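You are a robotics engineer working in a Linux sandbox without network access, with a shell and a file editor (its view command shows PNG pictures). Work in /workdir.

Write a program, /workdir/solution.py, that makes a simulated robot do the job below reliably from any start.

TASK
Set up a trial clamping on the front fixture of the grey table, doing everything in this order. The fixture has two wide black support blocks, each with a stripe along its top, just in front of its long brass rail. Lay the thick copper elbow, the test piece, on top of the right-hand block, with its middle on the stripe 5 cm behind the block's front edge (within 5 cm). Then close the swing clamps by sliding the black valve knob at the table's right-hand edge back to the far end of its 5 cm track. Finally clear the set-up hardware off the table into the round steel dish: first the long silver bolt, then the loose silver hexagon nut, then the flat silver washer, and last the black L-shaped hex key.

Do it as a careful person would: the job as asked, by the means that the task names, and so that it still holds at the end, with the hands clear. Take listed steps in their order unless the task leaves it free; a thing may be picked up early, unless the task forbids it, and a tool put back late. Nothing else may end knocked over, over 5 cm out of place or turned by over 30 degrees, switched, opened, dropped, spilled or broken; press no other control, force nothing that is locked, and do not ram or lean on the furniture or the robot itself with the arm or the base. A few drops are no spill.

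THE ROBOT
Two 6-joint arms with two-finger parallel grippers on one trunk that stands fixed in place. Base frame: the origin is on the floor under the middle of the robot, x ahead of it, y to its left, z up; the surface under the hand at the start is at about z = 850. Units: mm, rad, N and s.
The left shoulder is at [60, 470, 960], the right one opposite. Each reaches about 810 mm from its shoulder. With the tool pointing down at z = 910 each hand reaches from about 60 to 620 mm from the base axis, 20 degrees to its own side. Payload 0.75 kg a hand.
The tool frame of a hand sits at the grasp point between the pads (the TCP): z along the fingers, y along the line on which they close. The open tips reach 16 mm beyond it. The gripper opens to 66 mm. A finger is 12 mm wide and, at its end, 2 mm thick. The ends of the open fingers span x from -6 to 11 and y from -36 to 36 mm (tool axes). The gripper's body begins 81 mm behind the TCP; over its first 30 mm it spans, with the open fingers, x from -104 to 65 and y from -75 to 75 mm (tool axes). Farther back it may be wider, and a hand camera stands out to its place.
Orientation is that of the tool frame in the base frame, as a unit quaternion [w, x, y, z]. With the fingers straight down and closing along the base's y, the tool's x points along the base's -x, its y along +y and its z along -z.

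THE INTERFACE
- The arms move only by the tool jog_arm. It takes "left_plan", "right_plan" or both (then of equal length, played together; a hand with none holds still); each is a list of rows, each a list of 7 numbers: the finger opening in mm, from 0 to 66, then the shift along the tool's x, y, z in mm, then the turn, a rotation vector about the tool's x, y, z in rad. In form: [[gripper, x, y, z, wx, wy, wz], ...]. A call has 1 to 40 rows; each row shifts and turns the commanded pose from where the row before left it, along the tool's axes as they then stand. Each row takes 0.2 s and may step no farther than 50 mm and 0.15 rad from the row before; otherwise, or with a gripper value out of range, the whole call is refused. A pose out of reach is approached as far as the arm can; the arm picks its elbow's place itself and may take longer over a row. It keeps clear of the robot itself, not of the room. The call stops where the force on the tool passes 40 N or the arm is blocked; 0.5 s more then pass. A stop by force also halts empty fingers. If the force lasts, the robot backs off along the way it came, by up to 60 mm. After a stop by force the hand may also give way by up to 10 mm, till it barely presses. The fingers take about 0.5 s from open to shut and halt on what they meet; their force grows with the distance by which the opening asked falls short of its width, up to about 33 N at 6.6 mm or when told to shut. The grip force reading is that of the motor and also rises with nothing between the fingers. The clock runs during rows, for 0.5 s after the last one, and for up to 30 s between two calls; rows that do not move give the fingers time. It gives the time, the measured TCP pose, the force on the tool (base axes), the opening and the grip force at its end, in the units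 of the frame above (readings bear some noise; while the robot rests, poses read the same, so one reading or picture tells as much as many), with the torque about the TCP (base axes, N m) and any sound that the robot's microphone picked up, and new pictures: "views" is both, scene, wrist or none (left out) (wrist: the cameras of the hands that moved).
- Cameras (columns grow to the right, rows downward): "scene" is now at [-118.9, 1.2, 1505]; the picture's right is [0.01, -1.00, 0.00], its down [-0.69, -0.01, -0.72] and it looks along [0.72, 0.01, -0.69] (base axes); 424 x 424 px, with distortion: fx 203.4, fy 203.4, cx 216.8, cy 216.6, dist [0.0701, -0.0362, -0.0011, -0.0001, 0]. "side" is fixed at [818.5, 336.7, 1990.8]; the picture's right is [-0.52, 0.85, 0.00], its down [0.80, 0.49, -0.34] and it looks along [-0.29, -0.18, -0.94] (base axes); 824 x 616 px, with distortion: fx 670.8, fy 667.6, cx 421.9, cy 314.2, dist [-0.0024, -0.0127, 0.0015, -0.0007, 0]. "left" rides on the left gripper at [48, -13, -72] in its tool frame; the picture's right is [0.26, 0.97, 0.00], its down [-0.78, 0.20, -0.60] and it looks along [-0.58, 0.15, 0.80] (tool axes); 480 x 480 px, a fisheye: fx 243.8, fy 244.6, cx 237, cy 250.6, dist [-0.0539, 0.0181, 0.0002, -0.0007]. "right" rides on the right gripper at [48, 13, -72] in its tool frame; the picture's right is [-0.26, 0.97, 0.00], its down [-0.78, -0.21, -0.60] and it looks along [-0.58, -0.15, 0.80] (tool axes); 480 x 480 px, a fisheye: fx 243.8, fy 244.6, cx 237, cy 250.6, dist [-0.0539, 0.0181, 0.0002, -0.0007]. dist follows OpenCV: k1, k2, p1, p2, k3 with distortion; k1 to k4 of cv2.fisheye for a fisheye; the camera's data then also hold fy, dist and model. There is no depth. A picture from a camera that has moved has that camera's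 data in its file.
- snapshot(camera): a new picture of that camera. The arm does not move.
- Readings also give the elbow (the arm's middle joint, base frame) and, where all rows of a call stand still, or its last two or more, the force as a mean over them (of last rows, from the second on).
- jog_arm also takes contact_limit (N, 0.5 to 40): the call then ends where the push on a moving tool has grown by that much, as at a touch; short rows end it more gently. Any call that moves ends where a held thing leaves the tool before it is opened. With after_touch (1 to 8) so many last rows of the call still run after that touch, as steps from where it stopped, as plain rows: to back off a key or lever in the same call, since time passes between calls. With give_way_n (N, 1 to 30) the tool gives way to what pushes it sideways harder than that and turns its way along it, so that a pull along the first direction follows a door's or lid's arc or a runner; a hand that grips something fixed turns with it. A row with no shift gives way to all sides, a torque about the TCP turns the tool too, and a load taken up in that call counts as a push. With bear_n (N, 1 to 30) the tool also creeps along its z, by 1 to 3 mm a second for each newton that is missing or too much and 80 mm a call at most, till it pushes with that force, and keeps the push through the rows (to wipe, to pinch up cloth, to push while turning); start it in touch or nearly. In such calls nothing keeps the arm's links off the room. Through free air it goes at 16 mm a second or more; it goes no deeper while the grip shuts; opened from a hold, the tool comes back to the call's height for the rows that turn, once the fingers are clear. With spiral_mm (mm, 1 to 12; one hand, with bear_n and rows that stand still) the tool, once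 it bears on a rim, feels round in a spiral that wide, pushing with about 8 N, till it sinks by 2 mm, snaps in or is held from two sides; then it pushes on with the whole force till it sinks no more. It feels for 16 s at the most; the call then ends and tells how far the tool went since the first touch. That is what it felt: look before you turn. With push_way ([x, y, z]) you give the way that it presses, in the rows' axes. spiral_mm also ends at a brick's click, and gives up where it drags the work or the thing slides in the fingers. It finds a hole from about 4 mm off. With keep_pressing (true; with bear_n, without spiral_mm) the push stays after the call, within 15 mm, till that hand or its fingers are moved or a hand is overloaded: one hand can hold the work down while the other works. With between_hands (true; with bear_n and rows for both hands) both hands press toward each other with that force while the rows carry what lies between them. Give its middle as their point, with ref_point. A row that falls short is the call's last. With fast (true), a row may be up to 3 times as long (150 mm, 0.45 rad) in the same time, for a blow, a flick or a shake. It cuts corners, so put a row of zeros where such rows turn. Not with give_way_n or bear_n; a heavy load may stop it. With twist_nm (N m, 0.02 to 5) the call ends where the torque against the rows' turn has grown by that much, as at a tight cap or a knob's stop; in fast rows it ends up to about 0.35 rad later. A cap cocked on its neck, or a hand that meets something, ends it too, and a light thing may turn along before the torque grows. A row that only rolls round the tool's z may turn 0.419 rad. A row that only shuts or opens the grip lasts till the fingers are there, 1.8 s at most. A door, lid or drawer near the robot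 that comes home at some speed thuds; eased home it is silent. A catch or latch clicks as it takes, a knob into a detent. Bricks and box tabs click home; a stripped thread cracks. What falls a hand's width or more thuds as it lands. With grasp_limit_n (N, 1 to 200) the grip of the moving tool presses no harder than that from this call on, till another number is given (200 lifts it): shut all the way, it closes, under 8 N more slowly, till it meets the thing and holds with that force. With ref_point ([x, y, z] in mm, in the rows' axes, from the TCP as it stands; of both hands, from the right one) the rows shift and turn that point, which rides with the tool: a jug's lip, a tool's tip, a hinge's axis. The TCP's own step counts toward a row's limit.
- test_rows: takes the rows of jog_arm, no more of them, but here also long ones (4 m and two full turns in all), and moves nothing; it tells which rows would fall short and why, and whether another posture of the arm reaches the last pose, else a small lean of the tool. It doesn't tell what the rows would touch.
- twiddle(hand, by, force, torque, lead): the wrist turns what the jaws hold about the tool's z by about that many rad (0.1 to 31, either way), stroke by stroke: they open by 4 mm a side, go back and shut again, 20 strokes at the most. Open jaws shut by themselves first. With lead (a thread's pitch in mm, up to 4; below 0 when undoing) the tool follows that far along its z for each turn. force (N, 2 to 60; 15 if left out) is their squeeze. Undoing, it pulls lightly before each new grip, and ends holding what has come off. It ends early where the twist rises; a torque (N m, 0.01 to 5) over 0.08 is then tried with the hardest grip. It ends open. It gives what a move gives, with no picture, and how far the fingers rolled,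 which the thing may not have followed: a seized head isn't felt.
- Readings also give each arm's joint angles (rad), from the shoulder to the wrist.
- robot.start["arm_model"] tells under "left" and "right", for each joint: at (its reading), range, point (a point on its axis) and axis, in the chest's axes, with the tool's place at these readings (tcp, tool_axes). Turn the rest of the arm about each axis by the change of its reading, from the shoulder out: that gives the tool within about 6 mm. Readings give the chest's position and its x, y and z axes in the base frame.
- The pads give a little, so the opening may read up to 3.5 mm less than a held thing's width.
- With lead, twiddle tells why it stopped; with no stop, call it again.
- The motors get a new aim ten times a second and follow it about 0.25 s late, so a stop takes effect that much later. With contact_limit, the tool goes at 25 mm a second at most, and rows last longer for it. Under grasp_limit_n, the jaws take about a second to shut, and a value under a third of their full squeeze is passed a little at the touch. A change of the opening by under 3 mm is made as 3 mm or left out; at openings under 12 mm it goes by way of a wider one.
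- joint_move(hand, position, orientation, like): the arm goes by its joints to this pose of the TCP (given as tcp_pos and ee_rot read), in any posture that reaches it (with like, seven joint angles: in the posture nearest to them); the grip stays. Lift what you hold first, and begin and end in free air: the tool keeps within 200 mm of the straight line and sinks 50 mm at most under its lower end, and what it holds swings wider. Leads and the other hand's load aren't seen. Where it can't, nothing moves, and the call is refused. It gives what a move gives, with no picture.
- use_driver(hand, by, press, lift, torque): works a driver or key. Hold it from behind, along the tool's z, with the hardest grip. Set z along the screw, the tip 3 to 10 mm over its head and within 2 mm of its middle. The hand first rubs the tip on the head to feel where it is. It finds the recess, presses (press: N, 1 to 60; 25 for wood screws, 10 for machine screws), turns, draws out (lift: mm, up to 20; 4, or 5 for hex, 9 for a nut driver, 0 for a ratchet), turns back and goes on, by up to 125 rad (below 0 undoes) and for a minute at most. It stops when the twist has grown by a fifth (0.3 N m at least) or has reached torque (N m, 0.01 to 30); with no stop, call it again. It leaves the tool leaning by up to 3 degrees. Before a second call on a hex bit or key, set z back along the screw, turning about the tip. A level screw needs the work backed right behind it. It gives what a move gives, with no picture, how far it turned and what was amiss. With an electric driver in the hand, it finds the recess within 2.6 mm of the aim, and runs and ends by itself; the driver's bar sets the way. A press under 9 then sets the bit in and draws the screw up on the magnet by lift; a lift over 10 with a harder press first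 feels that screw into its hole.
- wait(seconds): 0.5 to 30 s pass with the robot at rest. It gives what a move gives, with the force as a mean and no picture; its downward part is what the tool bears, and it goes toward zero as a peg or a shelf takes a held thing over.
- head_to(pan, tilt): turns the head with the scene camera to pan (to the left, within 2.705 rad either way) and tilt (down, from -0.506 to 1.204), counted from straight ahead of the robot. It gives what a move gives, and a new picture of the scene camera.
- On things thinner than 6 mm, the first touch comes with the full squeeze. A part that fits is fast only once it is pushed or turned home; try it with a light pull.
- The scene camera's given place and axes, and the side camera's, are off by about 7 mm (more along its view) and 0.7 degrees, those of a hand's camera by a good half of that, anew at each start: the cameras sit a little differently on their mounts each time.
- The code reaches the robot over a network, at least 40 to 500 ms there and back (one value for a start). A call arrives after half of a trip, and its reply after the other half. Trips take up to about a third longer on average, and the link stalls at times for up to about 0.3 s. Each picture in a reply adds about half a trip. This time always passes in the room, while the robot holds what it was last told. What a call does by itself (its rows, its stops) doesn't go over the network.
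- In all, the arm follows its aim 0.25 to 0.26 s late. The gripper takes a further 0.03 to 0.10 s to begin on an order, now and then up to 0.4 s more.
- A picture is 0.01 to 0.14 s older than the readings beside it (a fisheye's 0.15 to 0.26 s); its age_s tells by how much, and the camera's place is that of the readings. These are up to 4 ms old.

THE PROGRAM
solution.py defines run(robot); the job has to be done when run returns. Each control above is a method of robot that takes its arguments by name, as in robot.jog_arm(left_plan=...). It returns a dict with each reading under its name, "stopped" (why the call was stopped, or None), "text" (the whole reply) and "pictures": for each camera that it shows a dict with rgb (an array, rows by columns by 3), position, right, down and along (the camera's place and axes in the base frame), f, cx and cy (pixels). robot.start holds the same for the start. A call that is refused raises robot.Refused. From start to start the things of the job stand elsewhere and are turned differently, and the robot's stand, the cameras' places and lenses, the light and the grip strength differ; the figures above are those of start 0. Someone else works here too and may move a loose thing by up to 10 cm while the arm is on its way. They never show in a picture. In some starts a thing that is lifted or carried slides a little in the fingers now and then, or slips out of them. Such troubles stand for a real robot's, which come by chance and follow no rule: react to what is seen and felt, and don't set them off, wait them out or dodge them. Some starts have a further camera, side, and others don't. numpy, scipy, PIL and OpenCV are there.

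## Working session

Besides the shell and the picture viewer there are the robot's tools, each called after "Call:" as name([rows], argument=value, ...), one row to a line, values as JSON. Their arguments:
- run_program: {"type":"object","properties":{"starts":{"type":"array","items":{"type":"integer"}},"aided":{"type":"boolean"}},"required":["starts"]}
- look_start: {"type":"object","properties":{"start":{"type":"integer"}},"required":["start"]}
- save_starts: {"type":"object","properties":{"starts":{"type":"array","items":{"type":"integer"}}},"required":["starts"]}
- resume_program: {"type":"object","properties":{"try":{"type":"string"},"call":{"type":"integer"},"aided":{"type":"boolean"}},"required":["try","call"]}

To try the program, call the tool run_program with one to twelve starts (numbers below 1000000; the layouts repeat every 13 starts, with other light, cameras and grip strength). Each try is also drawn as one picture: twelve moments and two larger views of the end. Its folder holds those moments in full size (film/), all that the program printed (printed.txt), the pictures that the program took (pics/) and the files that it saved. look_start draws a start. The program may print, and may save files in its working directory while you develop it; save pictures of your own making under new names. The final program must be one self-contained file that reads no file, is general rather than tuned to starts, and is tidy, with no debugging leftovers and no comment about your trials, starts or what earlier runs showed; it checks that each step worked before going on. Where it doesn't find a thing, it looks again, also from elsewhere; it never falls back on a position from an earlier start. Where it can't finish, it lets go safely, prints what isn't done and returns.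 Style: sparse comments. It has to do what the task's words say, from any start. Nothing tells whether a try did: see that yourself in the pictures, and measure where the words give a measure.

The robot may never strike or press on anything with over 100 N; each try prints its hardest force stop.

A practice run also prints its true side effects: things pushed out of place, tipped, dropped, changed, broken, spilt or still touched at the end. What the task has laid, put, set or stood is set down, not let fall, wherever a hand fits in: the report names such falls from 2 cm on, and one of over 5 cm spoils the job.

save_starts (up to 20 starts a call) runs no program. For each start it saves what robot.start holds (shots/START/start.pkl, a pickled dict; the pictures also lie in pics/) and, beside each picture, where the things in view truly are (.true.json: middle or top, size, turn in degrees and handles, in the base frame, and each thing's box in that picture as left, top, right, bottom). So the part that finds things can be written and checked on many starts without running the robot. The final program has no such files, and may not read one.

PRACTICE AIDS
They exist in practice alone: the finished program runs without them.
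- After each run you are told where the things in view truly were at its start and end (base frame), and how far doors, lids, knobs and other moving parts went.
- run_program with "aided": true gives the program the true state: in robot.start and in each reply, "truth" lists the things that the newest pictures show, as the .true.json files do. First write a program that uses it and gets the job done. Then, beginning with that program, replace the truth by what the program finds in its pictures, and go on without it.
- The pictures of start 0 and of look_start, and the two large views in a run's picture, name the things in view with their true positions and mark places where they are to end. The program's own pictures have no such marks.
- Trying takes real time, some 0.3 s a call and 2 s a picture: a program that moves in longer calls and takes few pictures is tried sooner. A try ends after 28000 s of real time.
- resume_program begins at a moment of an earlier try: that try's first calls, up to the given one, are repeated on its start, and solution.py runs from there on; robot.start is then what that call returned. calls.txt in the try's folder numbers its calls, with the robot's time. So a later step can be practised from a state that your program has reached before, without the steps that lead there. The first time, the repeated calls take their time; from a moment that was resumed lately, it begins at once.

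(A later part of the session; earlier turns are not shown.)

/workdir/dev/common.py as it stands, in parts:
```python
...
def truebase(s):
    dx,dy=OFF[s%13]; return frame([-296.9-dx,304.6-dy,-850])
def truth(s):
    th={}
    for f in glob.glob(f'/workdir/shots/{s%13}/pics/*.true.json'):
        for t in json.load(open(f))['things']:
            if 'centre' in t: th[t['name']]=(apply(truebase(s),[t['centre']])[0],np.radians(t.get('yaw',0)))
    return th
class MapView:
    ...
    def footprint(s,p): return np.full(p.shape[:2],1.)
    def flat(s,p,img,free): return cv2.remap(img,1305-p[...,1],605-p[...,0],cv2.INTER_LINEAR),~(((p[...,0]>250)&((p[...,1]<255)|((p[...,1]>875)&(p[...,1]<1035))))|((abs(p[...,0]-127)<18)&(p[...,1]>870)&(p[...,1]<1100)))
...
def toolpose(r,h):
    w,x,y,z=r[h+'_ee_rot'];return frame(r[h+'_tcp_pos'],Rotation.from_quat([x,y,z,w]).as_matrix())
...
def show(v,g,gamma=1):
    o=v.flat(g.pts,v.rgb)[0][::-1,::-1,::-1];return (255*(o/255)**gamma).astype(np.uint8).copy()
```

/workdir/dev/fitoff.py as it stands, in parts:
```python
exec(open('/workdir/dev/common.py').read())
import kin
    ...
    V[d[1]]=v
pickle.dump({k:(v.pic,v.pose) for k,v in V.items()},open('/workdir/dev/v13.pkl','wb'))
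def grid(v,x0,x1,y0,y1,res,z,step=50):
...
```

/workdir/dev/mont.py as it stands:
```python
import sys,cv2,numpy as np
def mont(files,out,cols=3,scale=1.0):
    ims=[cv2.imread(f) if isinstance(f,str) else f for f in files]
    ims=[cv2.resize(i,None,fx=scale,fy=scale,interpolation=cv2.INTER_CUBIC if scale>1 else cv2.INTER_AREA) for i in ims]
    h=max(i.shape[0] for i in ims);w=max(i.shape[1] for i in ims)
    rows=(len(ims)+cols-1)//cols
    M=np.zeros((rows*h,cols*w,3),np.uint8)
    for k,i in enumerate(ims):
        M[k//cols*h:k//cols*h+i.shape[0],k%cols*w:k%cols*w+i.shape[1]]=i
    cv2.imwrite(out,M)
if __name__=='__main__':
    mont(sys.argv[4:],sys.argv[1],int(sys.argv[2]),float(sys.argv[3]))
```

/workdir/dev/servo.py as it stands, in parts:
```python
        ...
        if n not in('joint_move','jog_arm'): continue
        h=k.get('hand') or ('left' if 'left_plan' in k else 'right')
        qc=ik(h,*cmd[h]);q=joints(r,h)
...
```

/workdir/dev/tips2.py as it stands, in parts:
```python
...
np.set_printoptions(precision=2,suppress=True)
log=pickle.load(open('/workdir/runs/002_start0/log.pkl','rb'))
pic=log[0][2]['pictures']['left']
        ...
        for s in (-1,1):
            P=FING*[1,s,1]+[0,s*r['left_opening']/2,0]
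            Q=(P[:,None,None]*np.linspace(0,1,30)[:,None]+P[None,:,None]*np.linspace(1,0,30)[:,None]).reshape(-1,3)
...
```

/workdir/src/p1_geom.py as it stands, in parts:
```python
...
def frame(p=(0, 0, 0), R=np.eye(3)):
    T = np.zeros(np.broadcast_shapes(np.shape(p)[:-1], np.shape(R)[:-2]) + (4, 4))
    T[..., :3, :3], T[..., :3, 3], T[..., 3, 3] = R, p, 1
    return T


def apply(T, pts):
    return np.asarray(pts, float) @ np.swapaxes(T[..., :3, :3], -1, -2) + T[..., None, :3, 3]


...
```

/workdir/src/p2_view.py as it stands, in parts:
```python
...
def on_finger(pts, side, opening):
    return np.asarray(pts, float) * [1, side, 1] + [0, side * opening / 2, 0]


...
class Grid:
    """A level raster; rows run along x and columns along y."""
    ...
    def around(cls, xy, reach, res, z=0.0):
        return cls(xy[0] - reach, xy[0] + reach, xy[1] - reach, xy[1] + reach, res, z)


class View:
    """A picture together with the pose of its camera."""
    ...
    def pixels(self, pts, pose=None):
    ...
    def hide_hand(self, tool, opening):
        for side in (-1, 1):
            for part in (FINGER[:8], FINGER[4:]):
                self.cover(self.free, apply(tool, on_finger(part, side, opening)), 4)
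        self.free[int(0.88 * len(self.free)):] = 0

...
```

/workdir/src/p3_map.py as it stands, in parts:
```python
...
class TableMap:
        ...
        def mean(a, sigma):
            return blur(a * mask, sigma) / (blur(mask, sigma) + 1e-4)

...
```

View /workdir/v/a.png

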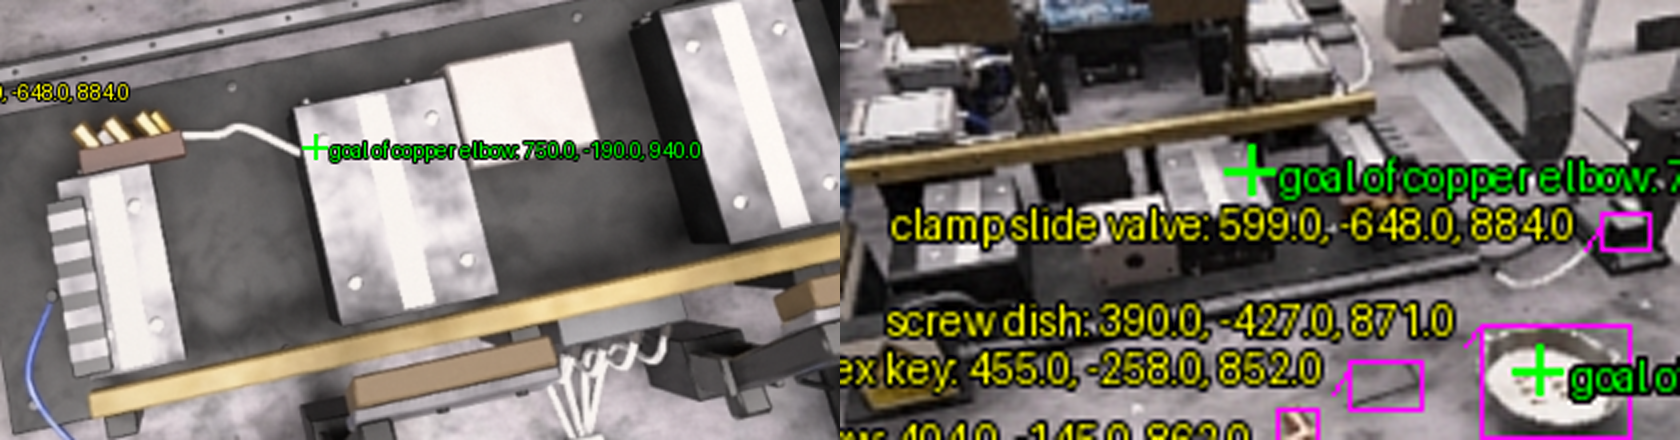

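```bash
cd /workdir
cat > dev/meas.py <<'E'
exec(open('/workdir/dev/common.py').read())
V={}
for k,(pic,pose) in pickle.load(open('/workdir/dev/v13.pkl','rb')).items():
    V[k]=View(pic,np.eye(4));V[k].pose=pose
def grid(v,x0,x1,y0,y1,res,z,step=20):
    g=Grid(x0,x1,y0,y1,res,z);o=show(v,g,.6);H,W=o.shape[:2]
    for x in range(-(-x0//step)*step,x1,step):
        r=int(H-1-(x-x0)/res);o[r,::6]=(0,255,0);cv2.putText(o,str(x),(0,r-2),0,.4,(0,0,255))
    for y in range(-(-y0//step)*step,y1,step):
        c=int(W-1-(y-y0)/res);o[::6,c]=(0,255,0);cv2.putText(o,str(y),(c+2,10),0,.4,(0,0,255))
    return o
if __name__=='__main__':
    mont([grid(V[k],235,415,-10,130,.35,z) for z in(48,10) for k in(80,82,84,86)],'/workdir/v/a.png',4)
E
python3 dev/meas.py
```

```text
(no output)
```

View /workdir/v/a.png

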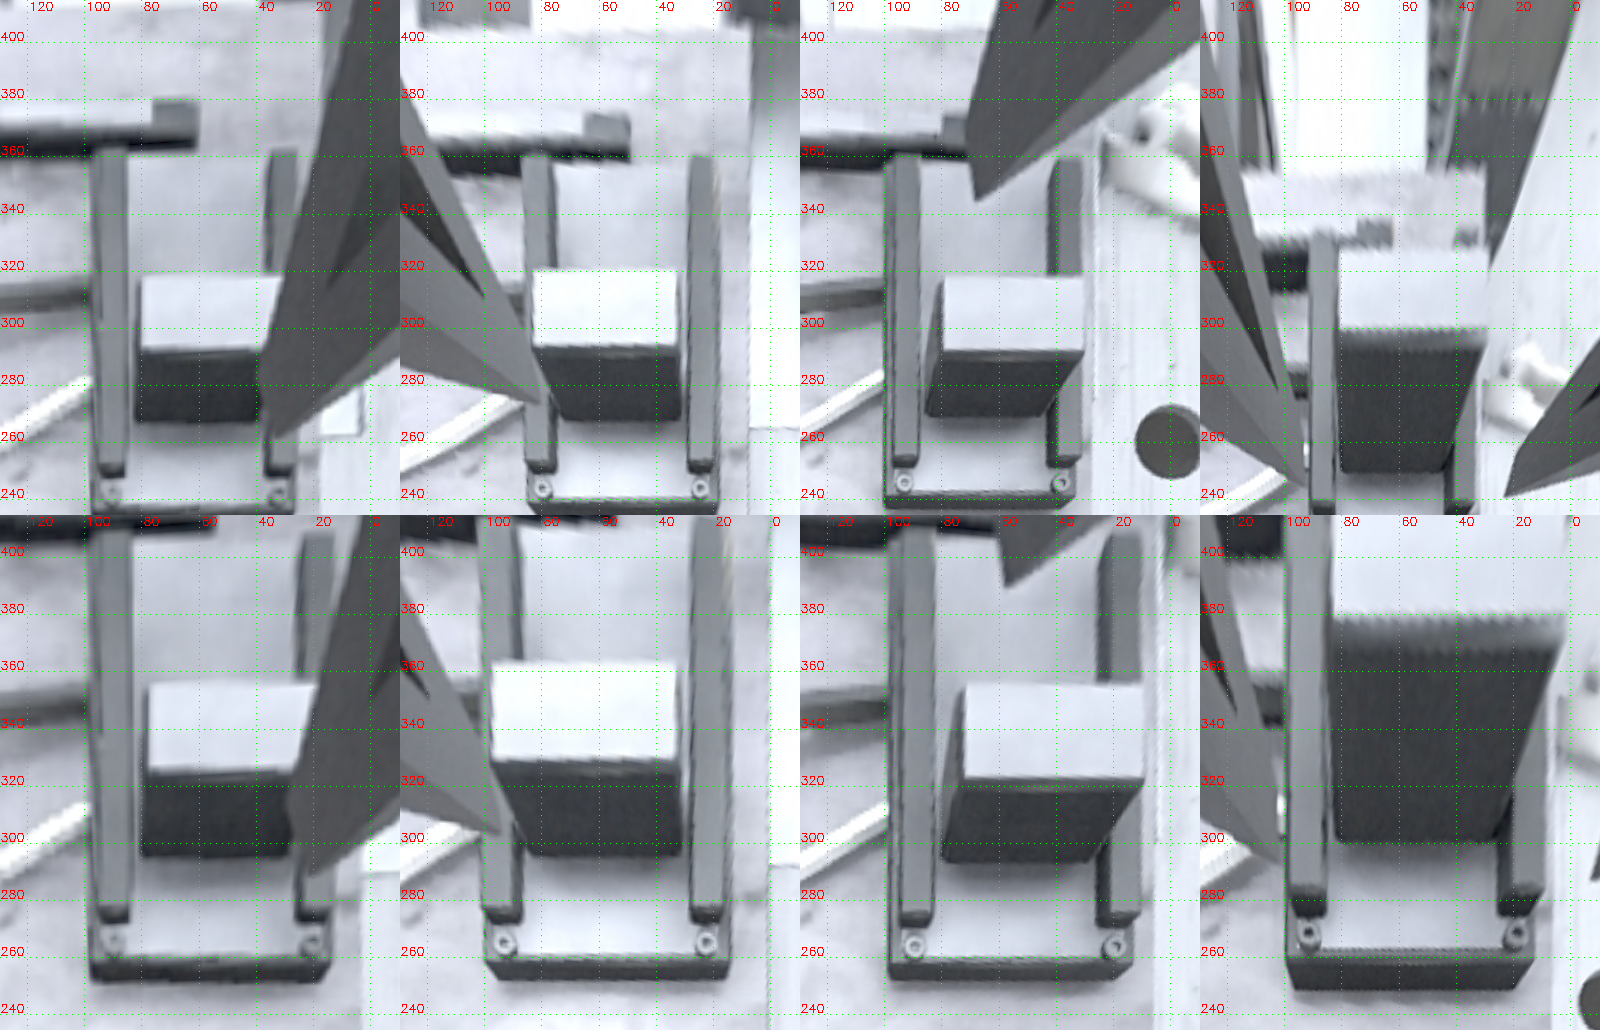

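```bash
cd /workdir
cat > dev/crops.py <<'E'
exec(open('/workdir/dev/common.py').read())
data=pickle.load(open('/workdir/dev/reg1.pkl','rb'))
logs={s:pickle.load(open(f'/workdir/runs/003_start{s}/log.pkl','rb')) for s in (1,3,4,8,10,19)}
views=[]
for s,i,h,pose,p0,q in data:
    if q[0]<.6: continue
    r=logs[s][i][2];B=truebase(s);v=View(r['pictures'][h],B);v.hide_hand(B@toolpose(r,h),r[h+'_opening']);v.pose=pose;views.append((s,v))
def crop(v,c,yaw,reach,res,z):
    g=Grid.around((0,0),reach,res,z);P=apply(frame([c[0],c[1],0],rz(yaw)),g.pts.reshape(-1,3)).reshape(g.pts.shape)
    o,seen=v.flat(P,v.rgb);return o[::-1,::-1,::-1].astype(np.uint8).copy(),seen
if __name__=='__main__':
  rows=[]
  for n,reach,z in(('washer',20,2.5),('nut',20,8),('bolt',40,7),('hex key',60,2.5),('copper elbow',40,12),('screw dish',90,12)):
    L=[]
    for s,v in views:
        c,yaw=truth(s)[n];o,seen=crop(v,c,yaw,reach,reach/55,z);o=o[:110,:110]
        if seen[25:85,25:85].mean()>.97 and v.footprint(c)<1.5: L.append(o)
    L=[L[int(k)] for k in np.linspace(0,len(L)-1,30 if n!='screw dish' else 15)];rows+=L
  mont(rows,'/workdir/v/a.png',15)
E
python3 dev/crops.py
```

```text
(no output)
```

View /workdir/v/a.png

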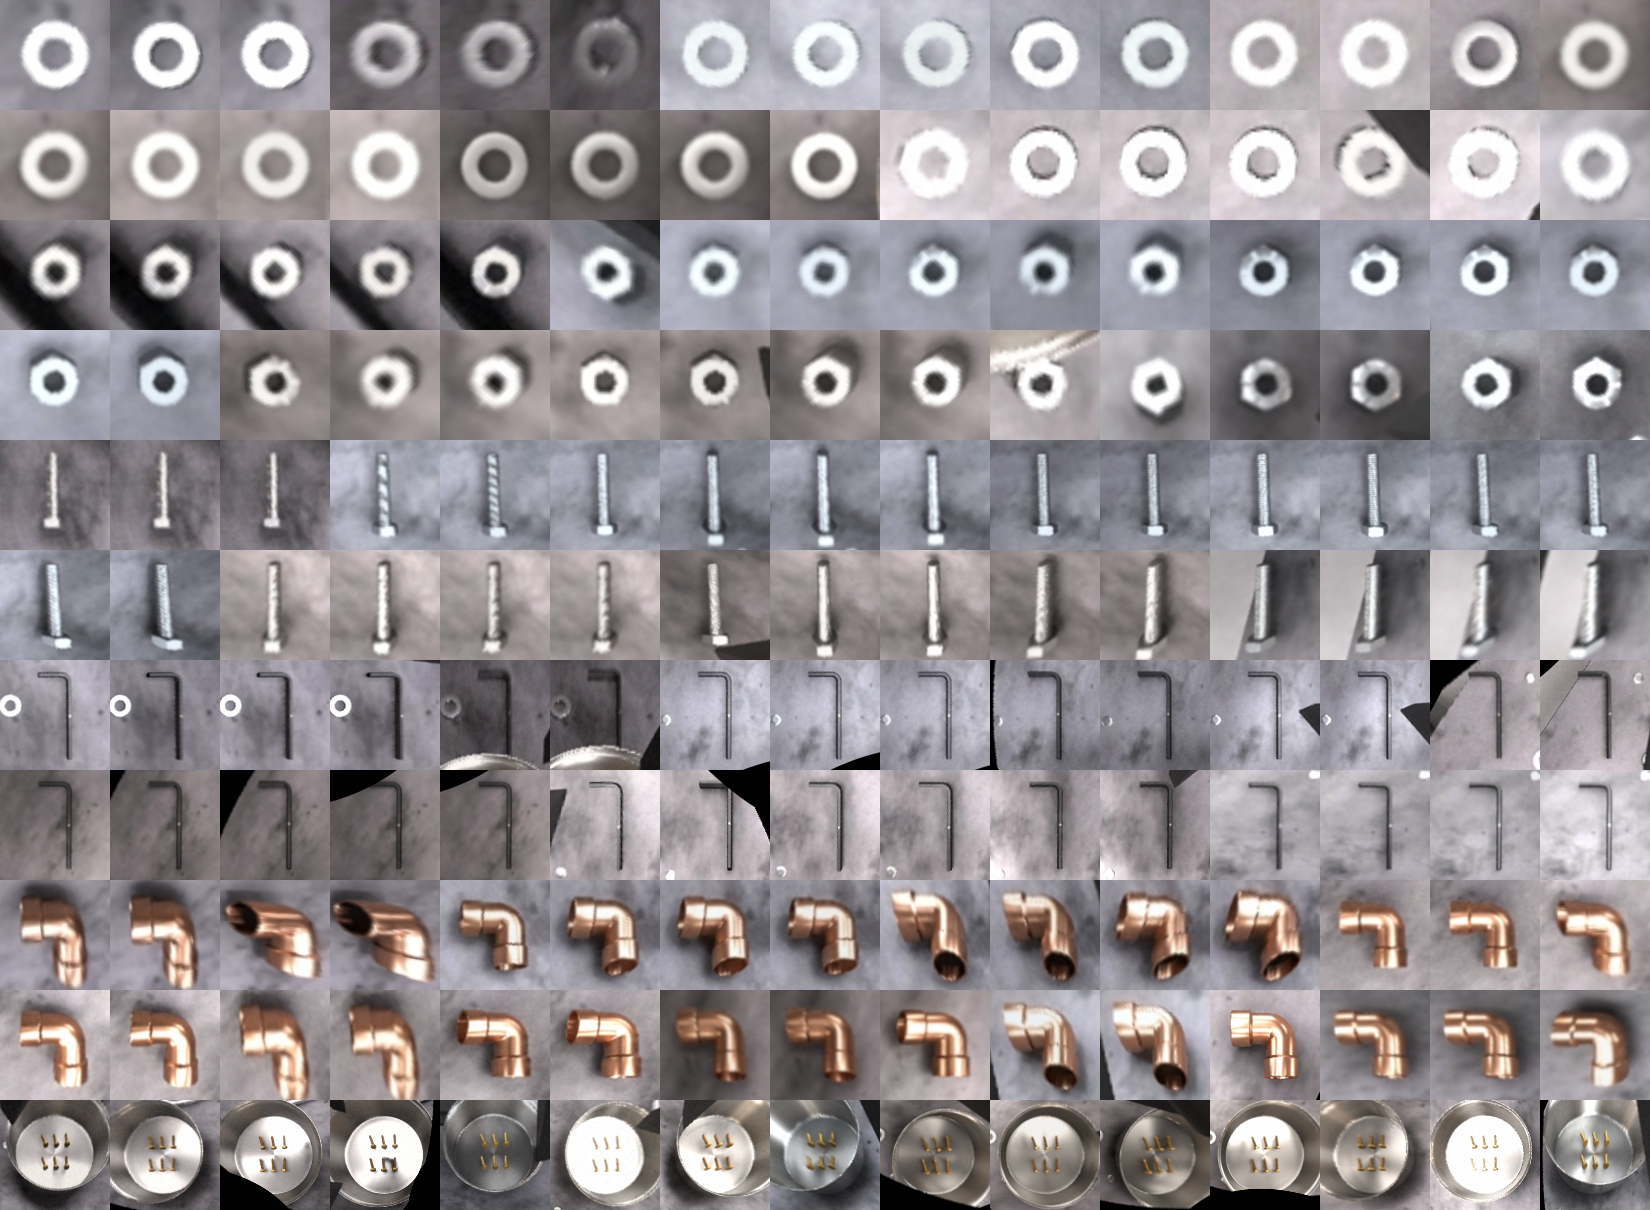

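```bash
cd /workdir; cat > dev/crops2.py <<'E'
__name__='x';exec(open('/workdir/dev/crops.py').read())
rows=[]
for n,reach,z in(('washer',20,2.5),('nut',20,8),('bolt',40,9),('bolt',40,17),('hex key',60,2.5),('copper elbow',40,12.5),('screw dish',90,42),('screw dish',90,14),('screw dish',90,8),('screw dish',90,2)):
    L=[]
    for s,v in views:
        c,yaw=truth(s)[n];o,seen=crop(v,c,yaw,reach,reach/160,z);o=o[:320,:320]
        steep=(v.eye[2])/np.linalg.norm(v.eye-c)
        if seen[40:280,40:280].mean()>.93 and v.footprint(c)<1.3 and steep>.8: L.append(o/np.median(o)*(110 if 'dish' not in n else 140))
    o=np.mean(L,0).clip(0,255).astype(np.uint8);st=10 if reach<70 else 20
    for k in range(-80,81,st):
        p=int(159-k*160/reach)
        if 0<=p<320: o[p,::5]=(0,255,0) if k else (0,0,255);o[::5,p]=(0,255,0) if k else (0,0,255)
    cv2.putText(o,f'{n} z{z} n{len(L)} step{st}',(2,12),0,.45,(0,0,255));rows.append(o)
mont(rows,'/workdir/v/a.png',5)
E
python3 dev/crops2.py
```

```text
(no output)
```

View /workdir/v/a.png

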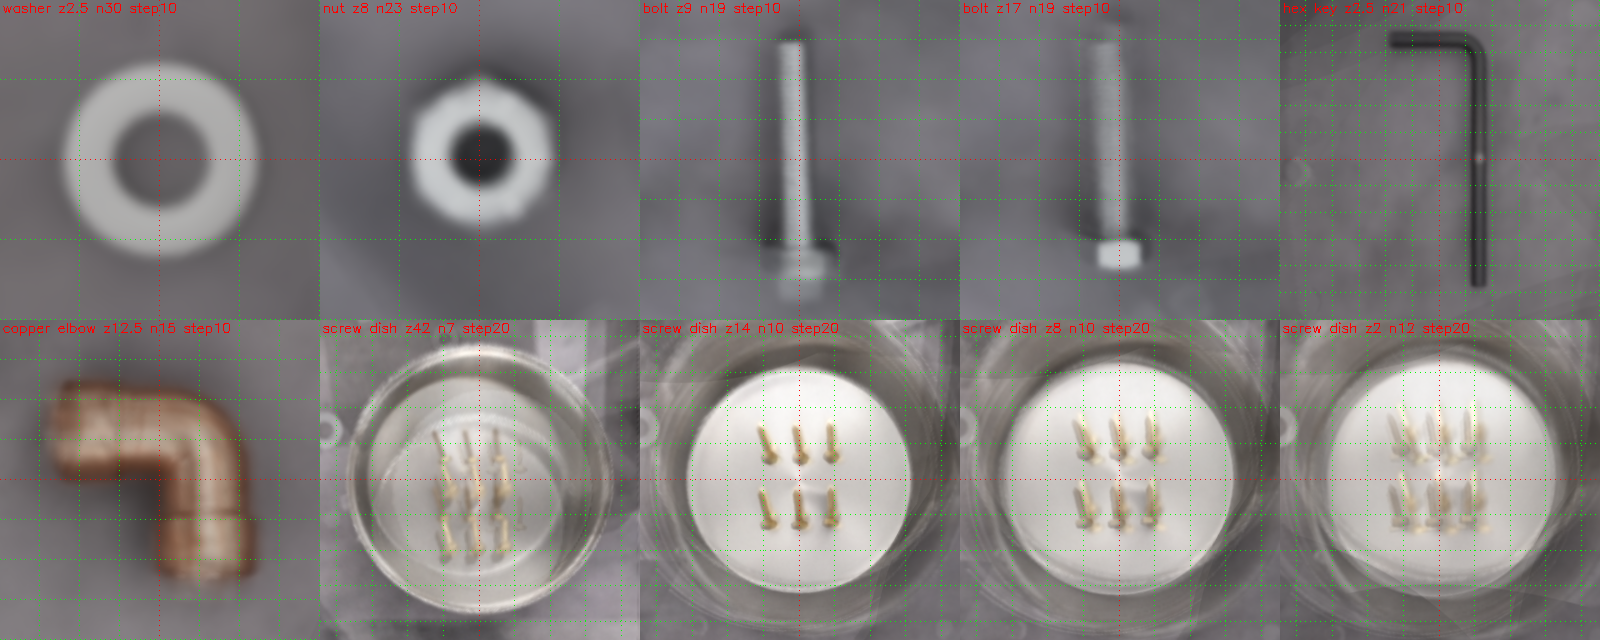

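```bash
cd /workdir
cat > dev/fitfinger.py <<'E'
exec(open('/workdir/dev/common.py').read())
from scipy.optimize import minimize
log=pickle.load(open('/workdir/runs/002_start0/log.pkl','rb'))
R=np.array([[0.256,0.967,0],[-0.776,0.205,-0.597],[-0.577,0.153,0.802]]).T;u,_,v=np.linalg.svd(R);R=u@v
V=[]
for n,k,r in log:
    if n=='jog_arm' and r['pictures'] and 'left_plan' in k and r['left_opening']>10:
        v=View(r['pictures']['left'],np.eye(4));v.pose=frame([48.3,-12.9-1.95,-72.7-3.2],R);v.lin=v.rgb.mean(2);V.append((v,r['left_opening']))
def edgepts(v,P):
    uv=v.pixels(P)[0];t=uv[-1]-uv[0];n=np.array([-t[1],t[0]])/np.linalg.norm(t)
    s=np.linspace(-5,5,41);q=(uv[:,None]+s[:,None]*n).astype(np.float32)
    pr=cv2.remap(v.lin,q[...,0],q[...,1],cv2.INTER_CUBIC);g=np.abs(np.gradient(pr,axis=1));g=np.maximum(g-.5*g.max(1,keepdims=True),0)
    return uv+((g*s).sum(1)/g.sum(1))[:,None]*n
def line(a,b,lo,hi): return a+np.linspace(lo,hi,12)[:,None]*(b-a)
for name,a,b,lo,hi,use in (('outer',[7.6,.8,16],[14,13,-14],.15,.9,[(0,-1),(0,1),(1,-1),(1,1),(2,-1),(2,1)]),('far',[-2.5,.3,16],[-13.5,3.5,-14],.15,.9,[(0,-1),(0,1),(1,-1),(1,1),(2,-1),(2,1)]),('tip',[7.6,.3,16],[-2.5,.3,16],.2,.8,[(0,-1),(0,1),(1,1),(2,1)])):
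    a=np.array(a,float);b=np.array(b,float)
    for it in range(5):
        obs=[edgepts(V[i][0],on_finger(line(a,b,lo,hi),s,V[i][1])) for i,s in use]
        ax=[0,1] if name!='tip' else [1,2]
        def res(x):
            A=a.copy();B=b.copy();A[ax]+=x[:2];B[ax]+=x[2:];o=[]
            for (i,s),e in zip(use,obs):
                uv=V[i][0].pixels(on_finger(line(A,B,lo,hi),s,V[i][1]))[0];t=np.gradient(uv,axis=0);t/=np.linalg.norm(t,axis=1)[:,None]
                o.append((e-uv)[:,0]*t[:,1]-(e-uv)[:,1]*t[:,0])
            return np.r_[np.ravel(o),x*.02]
        o=least_squares(res,np.zeros(4),loss='soft_l1',f_scale=.3);a[ax]+=o.x[:2];b[ax]+=o.x[2:]
    print(name,a.round(2).tolist(),b.round(2).tolist(),o.fun[:-4].reshape(len(use),-1).mean(1).round(2),np.median(np.abs(o.fun)))
E
python3 dev/fitfinger.py
cat > dev/meas2.py <<'E'
__name__='x';exec(open('/workdir/dev/meas.py').read())
poses=pickle.load(open('/workdir/dev/sideposes.pkl','rb'))
S=[]
for s in (1,10,3,9):
    v=View(pickle.load(open(f'/workdir/shots/{s}/start.pkl','rb'))['pictures']['side'],np.eye(4));v.pose=truebase(s)@frame(*poses[s]);v.pose[:3,3]+=[4.6,-4.5,0];print(v.eye);S.append(v)
mont([grid(v,230,700,-60,1150,1.5,90,50) for v in S],'/workdir/v/a.png',2)
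E
python3 dev/meas2.py
```

```text
outer [7.64, 1.71, 16.0] [14.19, 13.77, -14.0] [ 0.3  0.1  0.1  0.1 -0.4 -0. ] 0.11237750620736908
far [-2.22, -0.03, 16.0] [-12.46, 2.84, -14.0] [ 0.1 -0.   0.4  0.1 -0.1  0.1] 0.12801468323771498
tip [7.6, 0.58, 17.77] [-2.5, -0.13, 15.64] [-0.1  0.   0.  -0.2] 0.08058048997556282
[ 313.6  148.  1081.2]
[ 497.9  396.3 1132.1]
[ 432.3   -1.  1401.6]
[ 535.2  494.8 1311.6]
```

View /workdir/v/a.png

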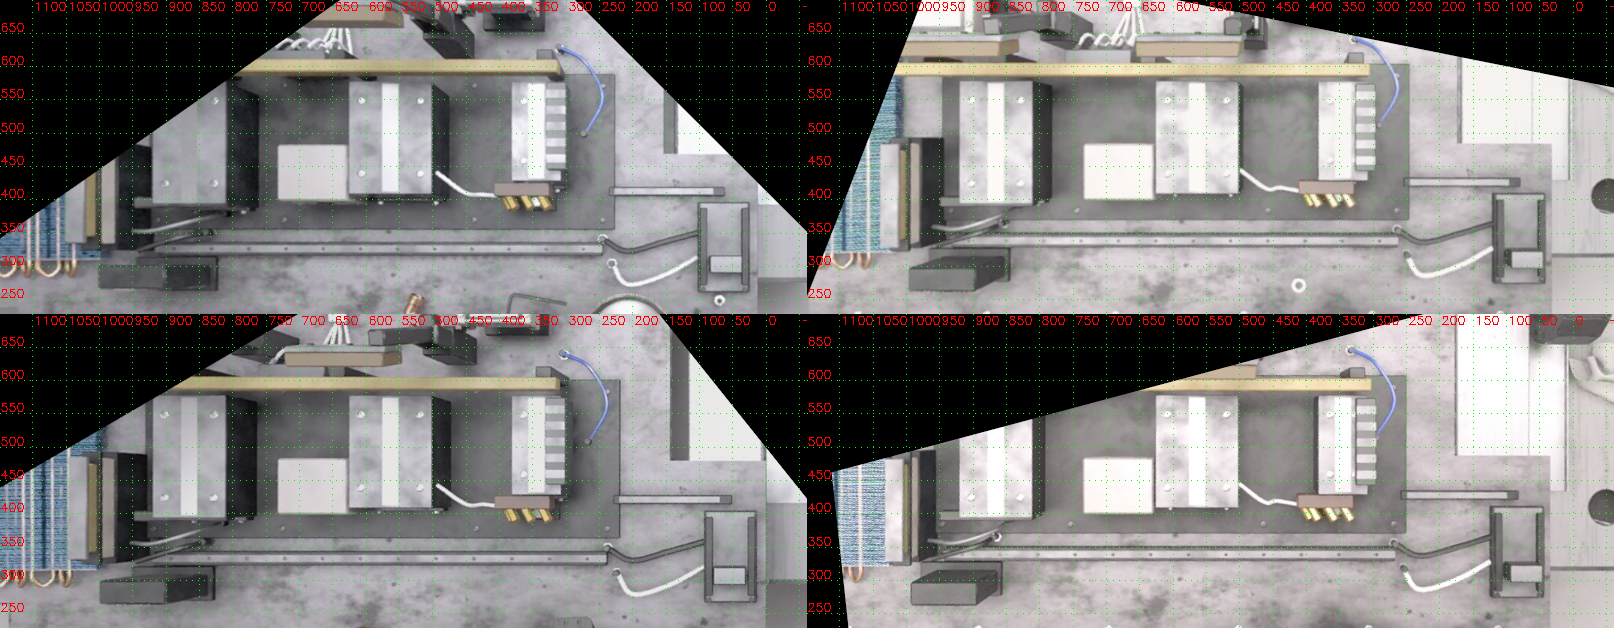

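```bash
cd /workdir; ls -la . src dev runs
```

```text
.:
total 48
drwxr-xr-x  9 agent agent 4096 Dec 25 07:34 .
drwxr-xr-x 22 root  root  4096 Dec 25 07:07 ..
drwxr-xr-x  2 agent agent 4096 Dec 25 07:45 dev
drwxr-xr-x  2 agent agent 4096 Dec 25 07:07 pics
drwxr-xr-x 11 agent agent 4096 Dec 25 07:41 runs
drwxr-xr-x 22 agent agent 4096 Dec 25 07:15 shots
-rw-r--r--  1 agent agent 6090 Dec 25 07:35 solution.py
drwxr-xr-x  2 agent agent 4096 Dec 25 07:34 src
drwxr-xr-x  3 agent agent 4096 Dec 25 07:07 start0
drwxr-xr-x  2 agent agent 4096 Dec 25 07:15 v

dev:
total 36172
drwxr-xr-x 2 agent agent     4096 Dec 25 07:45 .
drwxr-xr-x 9 agent agent     4096 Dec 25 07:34 ..
-rw-r--r-- 1 agent agent     1536 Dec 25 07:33 anchor.py
-rw-r--r-- 1 agent agent     1900 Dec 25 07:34 common.py
-rw-r--r-- 1 agent agent     1096 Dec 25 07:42 crops.py
-rw-r--r-- 1 agent agent      922 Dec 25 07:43 crops2.py
-rw-r--r-- 1 agent agent     1972 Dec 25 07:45 fitfinger.py
-rw-r--r-- 1 agent agent     1960 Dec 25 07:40 fitoff.py
-rw-r--r-- 1 agent agent     3911 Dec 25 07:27 kin.py
-rw-r--r-- 1 agent agent  1095432 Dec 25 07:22 map0.png
-rw-r--r-- 1 agent agent  1095806 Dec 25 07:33 map1.png
-rw-r--r-- 1 agent agent      694 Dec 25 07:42 meas.py
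-rw-r--r-- 1 agent agent      401 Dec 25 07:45 meas2.py
-rw-r--r-- 1 agent agent     2629 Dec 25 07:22 mkmap.py
-rw-r--r-- 1 agent agent      618 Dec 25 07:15 mont.py
-rw-r--r-- 1 agent agent    49072 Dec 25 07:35 reg1.pkl
-rw-r--r-- 1 agent agent      763 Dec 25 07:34 reg1.py
-rw-r--r-- 1 agent agent    18401 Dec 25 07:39 reg2.pkl
-rw-r--r-- 1 agent agent      723 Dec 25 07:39 reg2.py
-rw-r--r-- 1 agent agent    91549 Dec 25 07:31 servo.pkl
-rw-r--r-- 1 agent agent      783 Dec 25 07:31 servo.py
-rw-r--r-- 1 agent agent     1376 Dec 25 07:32 servo2.py
-rw-r--r-- 1 agent agent     4042 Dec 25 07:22 sideposes.pkl
-rw-r--r-- 1 agent agent      734 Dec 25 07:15 summ.py
-rw-r--r-- 1 agent agent      401 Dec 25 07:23 tips.py
-rw-r--r-- 1 agent agent     2359 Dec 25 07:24 tips2.py
-rw-r--r-- 1 agent agent 34591491 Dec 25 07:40 v13.pkl

runs:
total 44
drwxr-xr-x 11 agent agent 4096 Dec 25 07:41 .
drwxr-xr-x  9 agent agent 4096 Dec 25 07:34 ..
drwxr-xr-x  4 agent agent 4096 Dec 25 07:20 002_start0
drwxr-xr-x  4 agent agent 4096 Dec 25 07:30 003_start1
drwxr-xr-x  4 agent agent 4096 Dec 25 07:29 003_start10
drwxr-xr-x  4 agent agent 4096 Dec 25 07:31 003_start19
drwxr-xr-x  4 agent agent 4096 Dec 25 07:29 003_start3
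drwxr-xr-x  4 agent agent 4096 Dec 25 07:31 003_start4
drwxr-xr-x  4 agent agent 4096 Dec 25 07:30 003_start8
drwxr-xr-x  4 agent agent 4096 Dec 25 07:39 004_start13
drwxr-xr-x  3 agent agent 4096 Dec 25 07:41 005_start10

src:
total 28
drwxr-xr-x 2 agent agent 4096 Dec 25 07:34 .
drwxr-xr-x 9 agent agent 4096 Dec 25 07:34 ..
-rw-r--r-- 1 agent agent 2083 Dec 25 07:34 p1_geom.py
-rw-r--r-- 1 agent agent 4179 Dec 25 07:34 p2_view.py
-rw-r--r-- 1 agent agent 4464 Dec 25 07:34 p3_map.py
```

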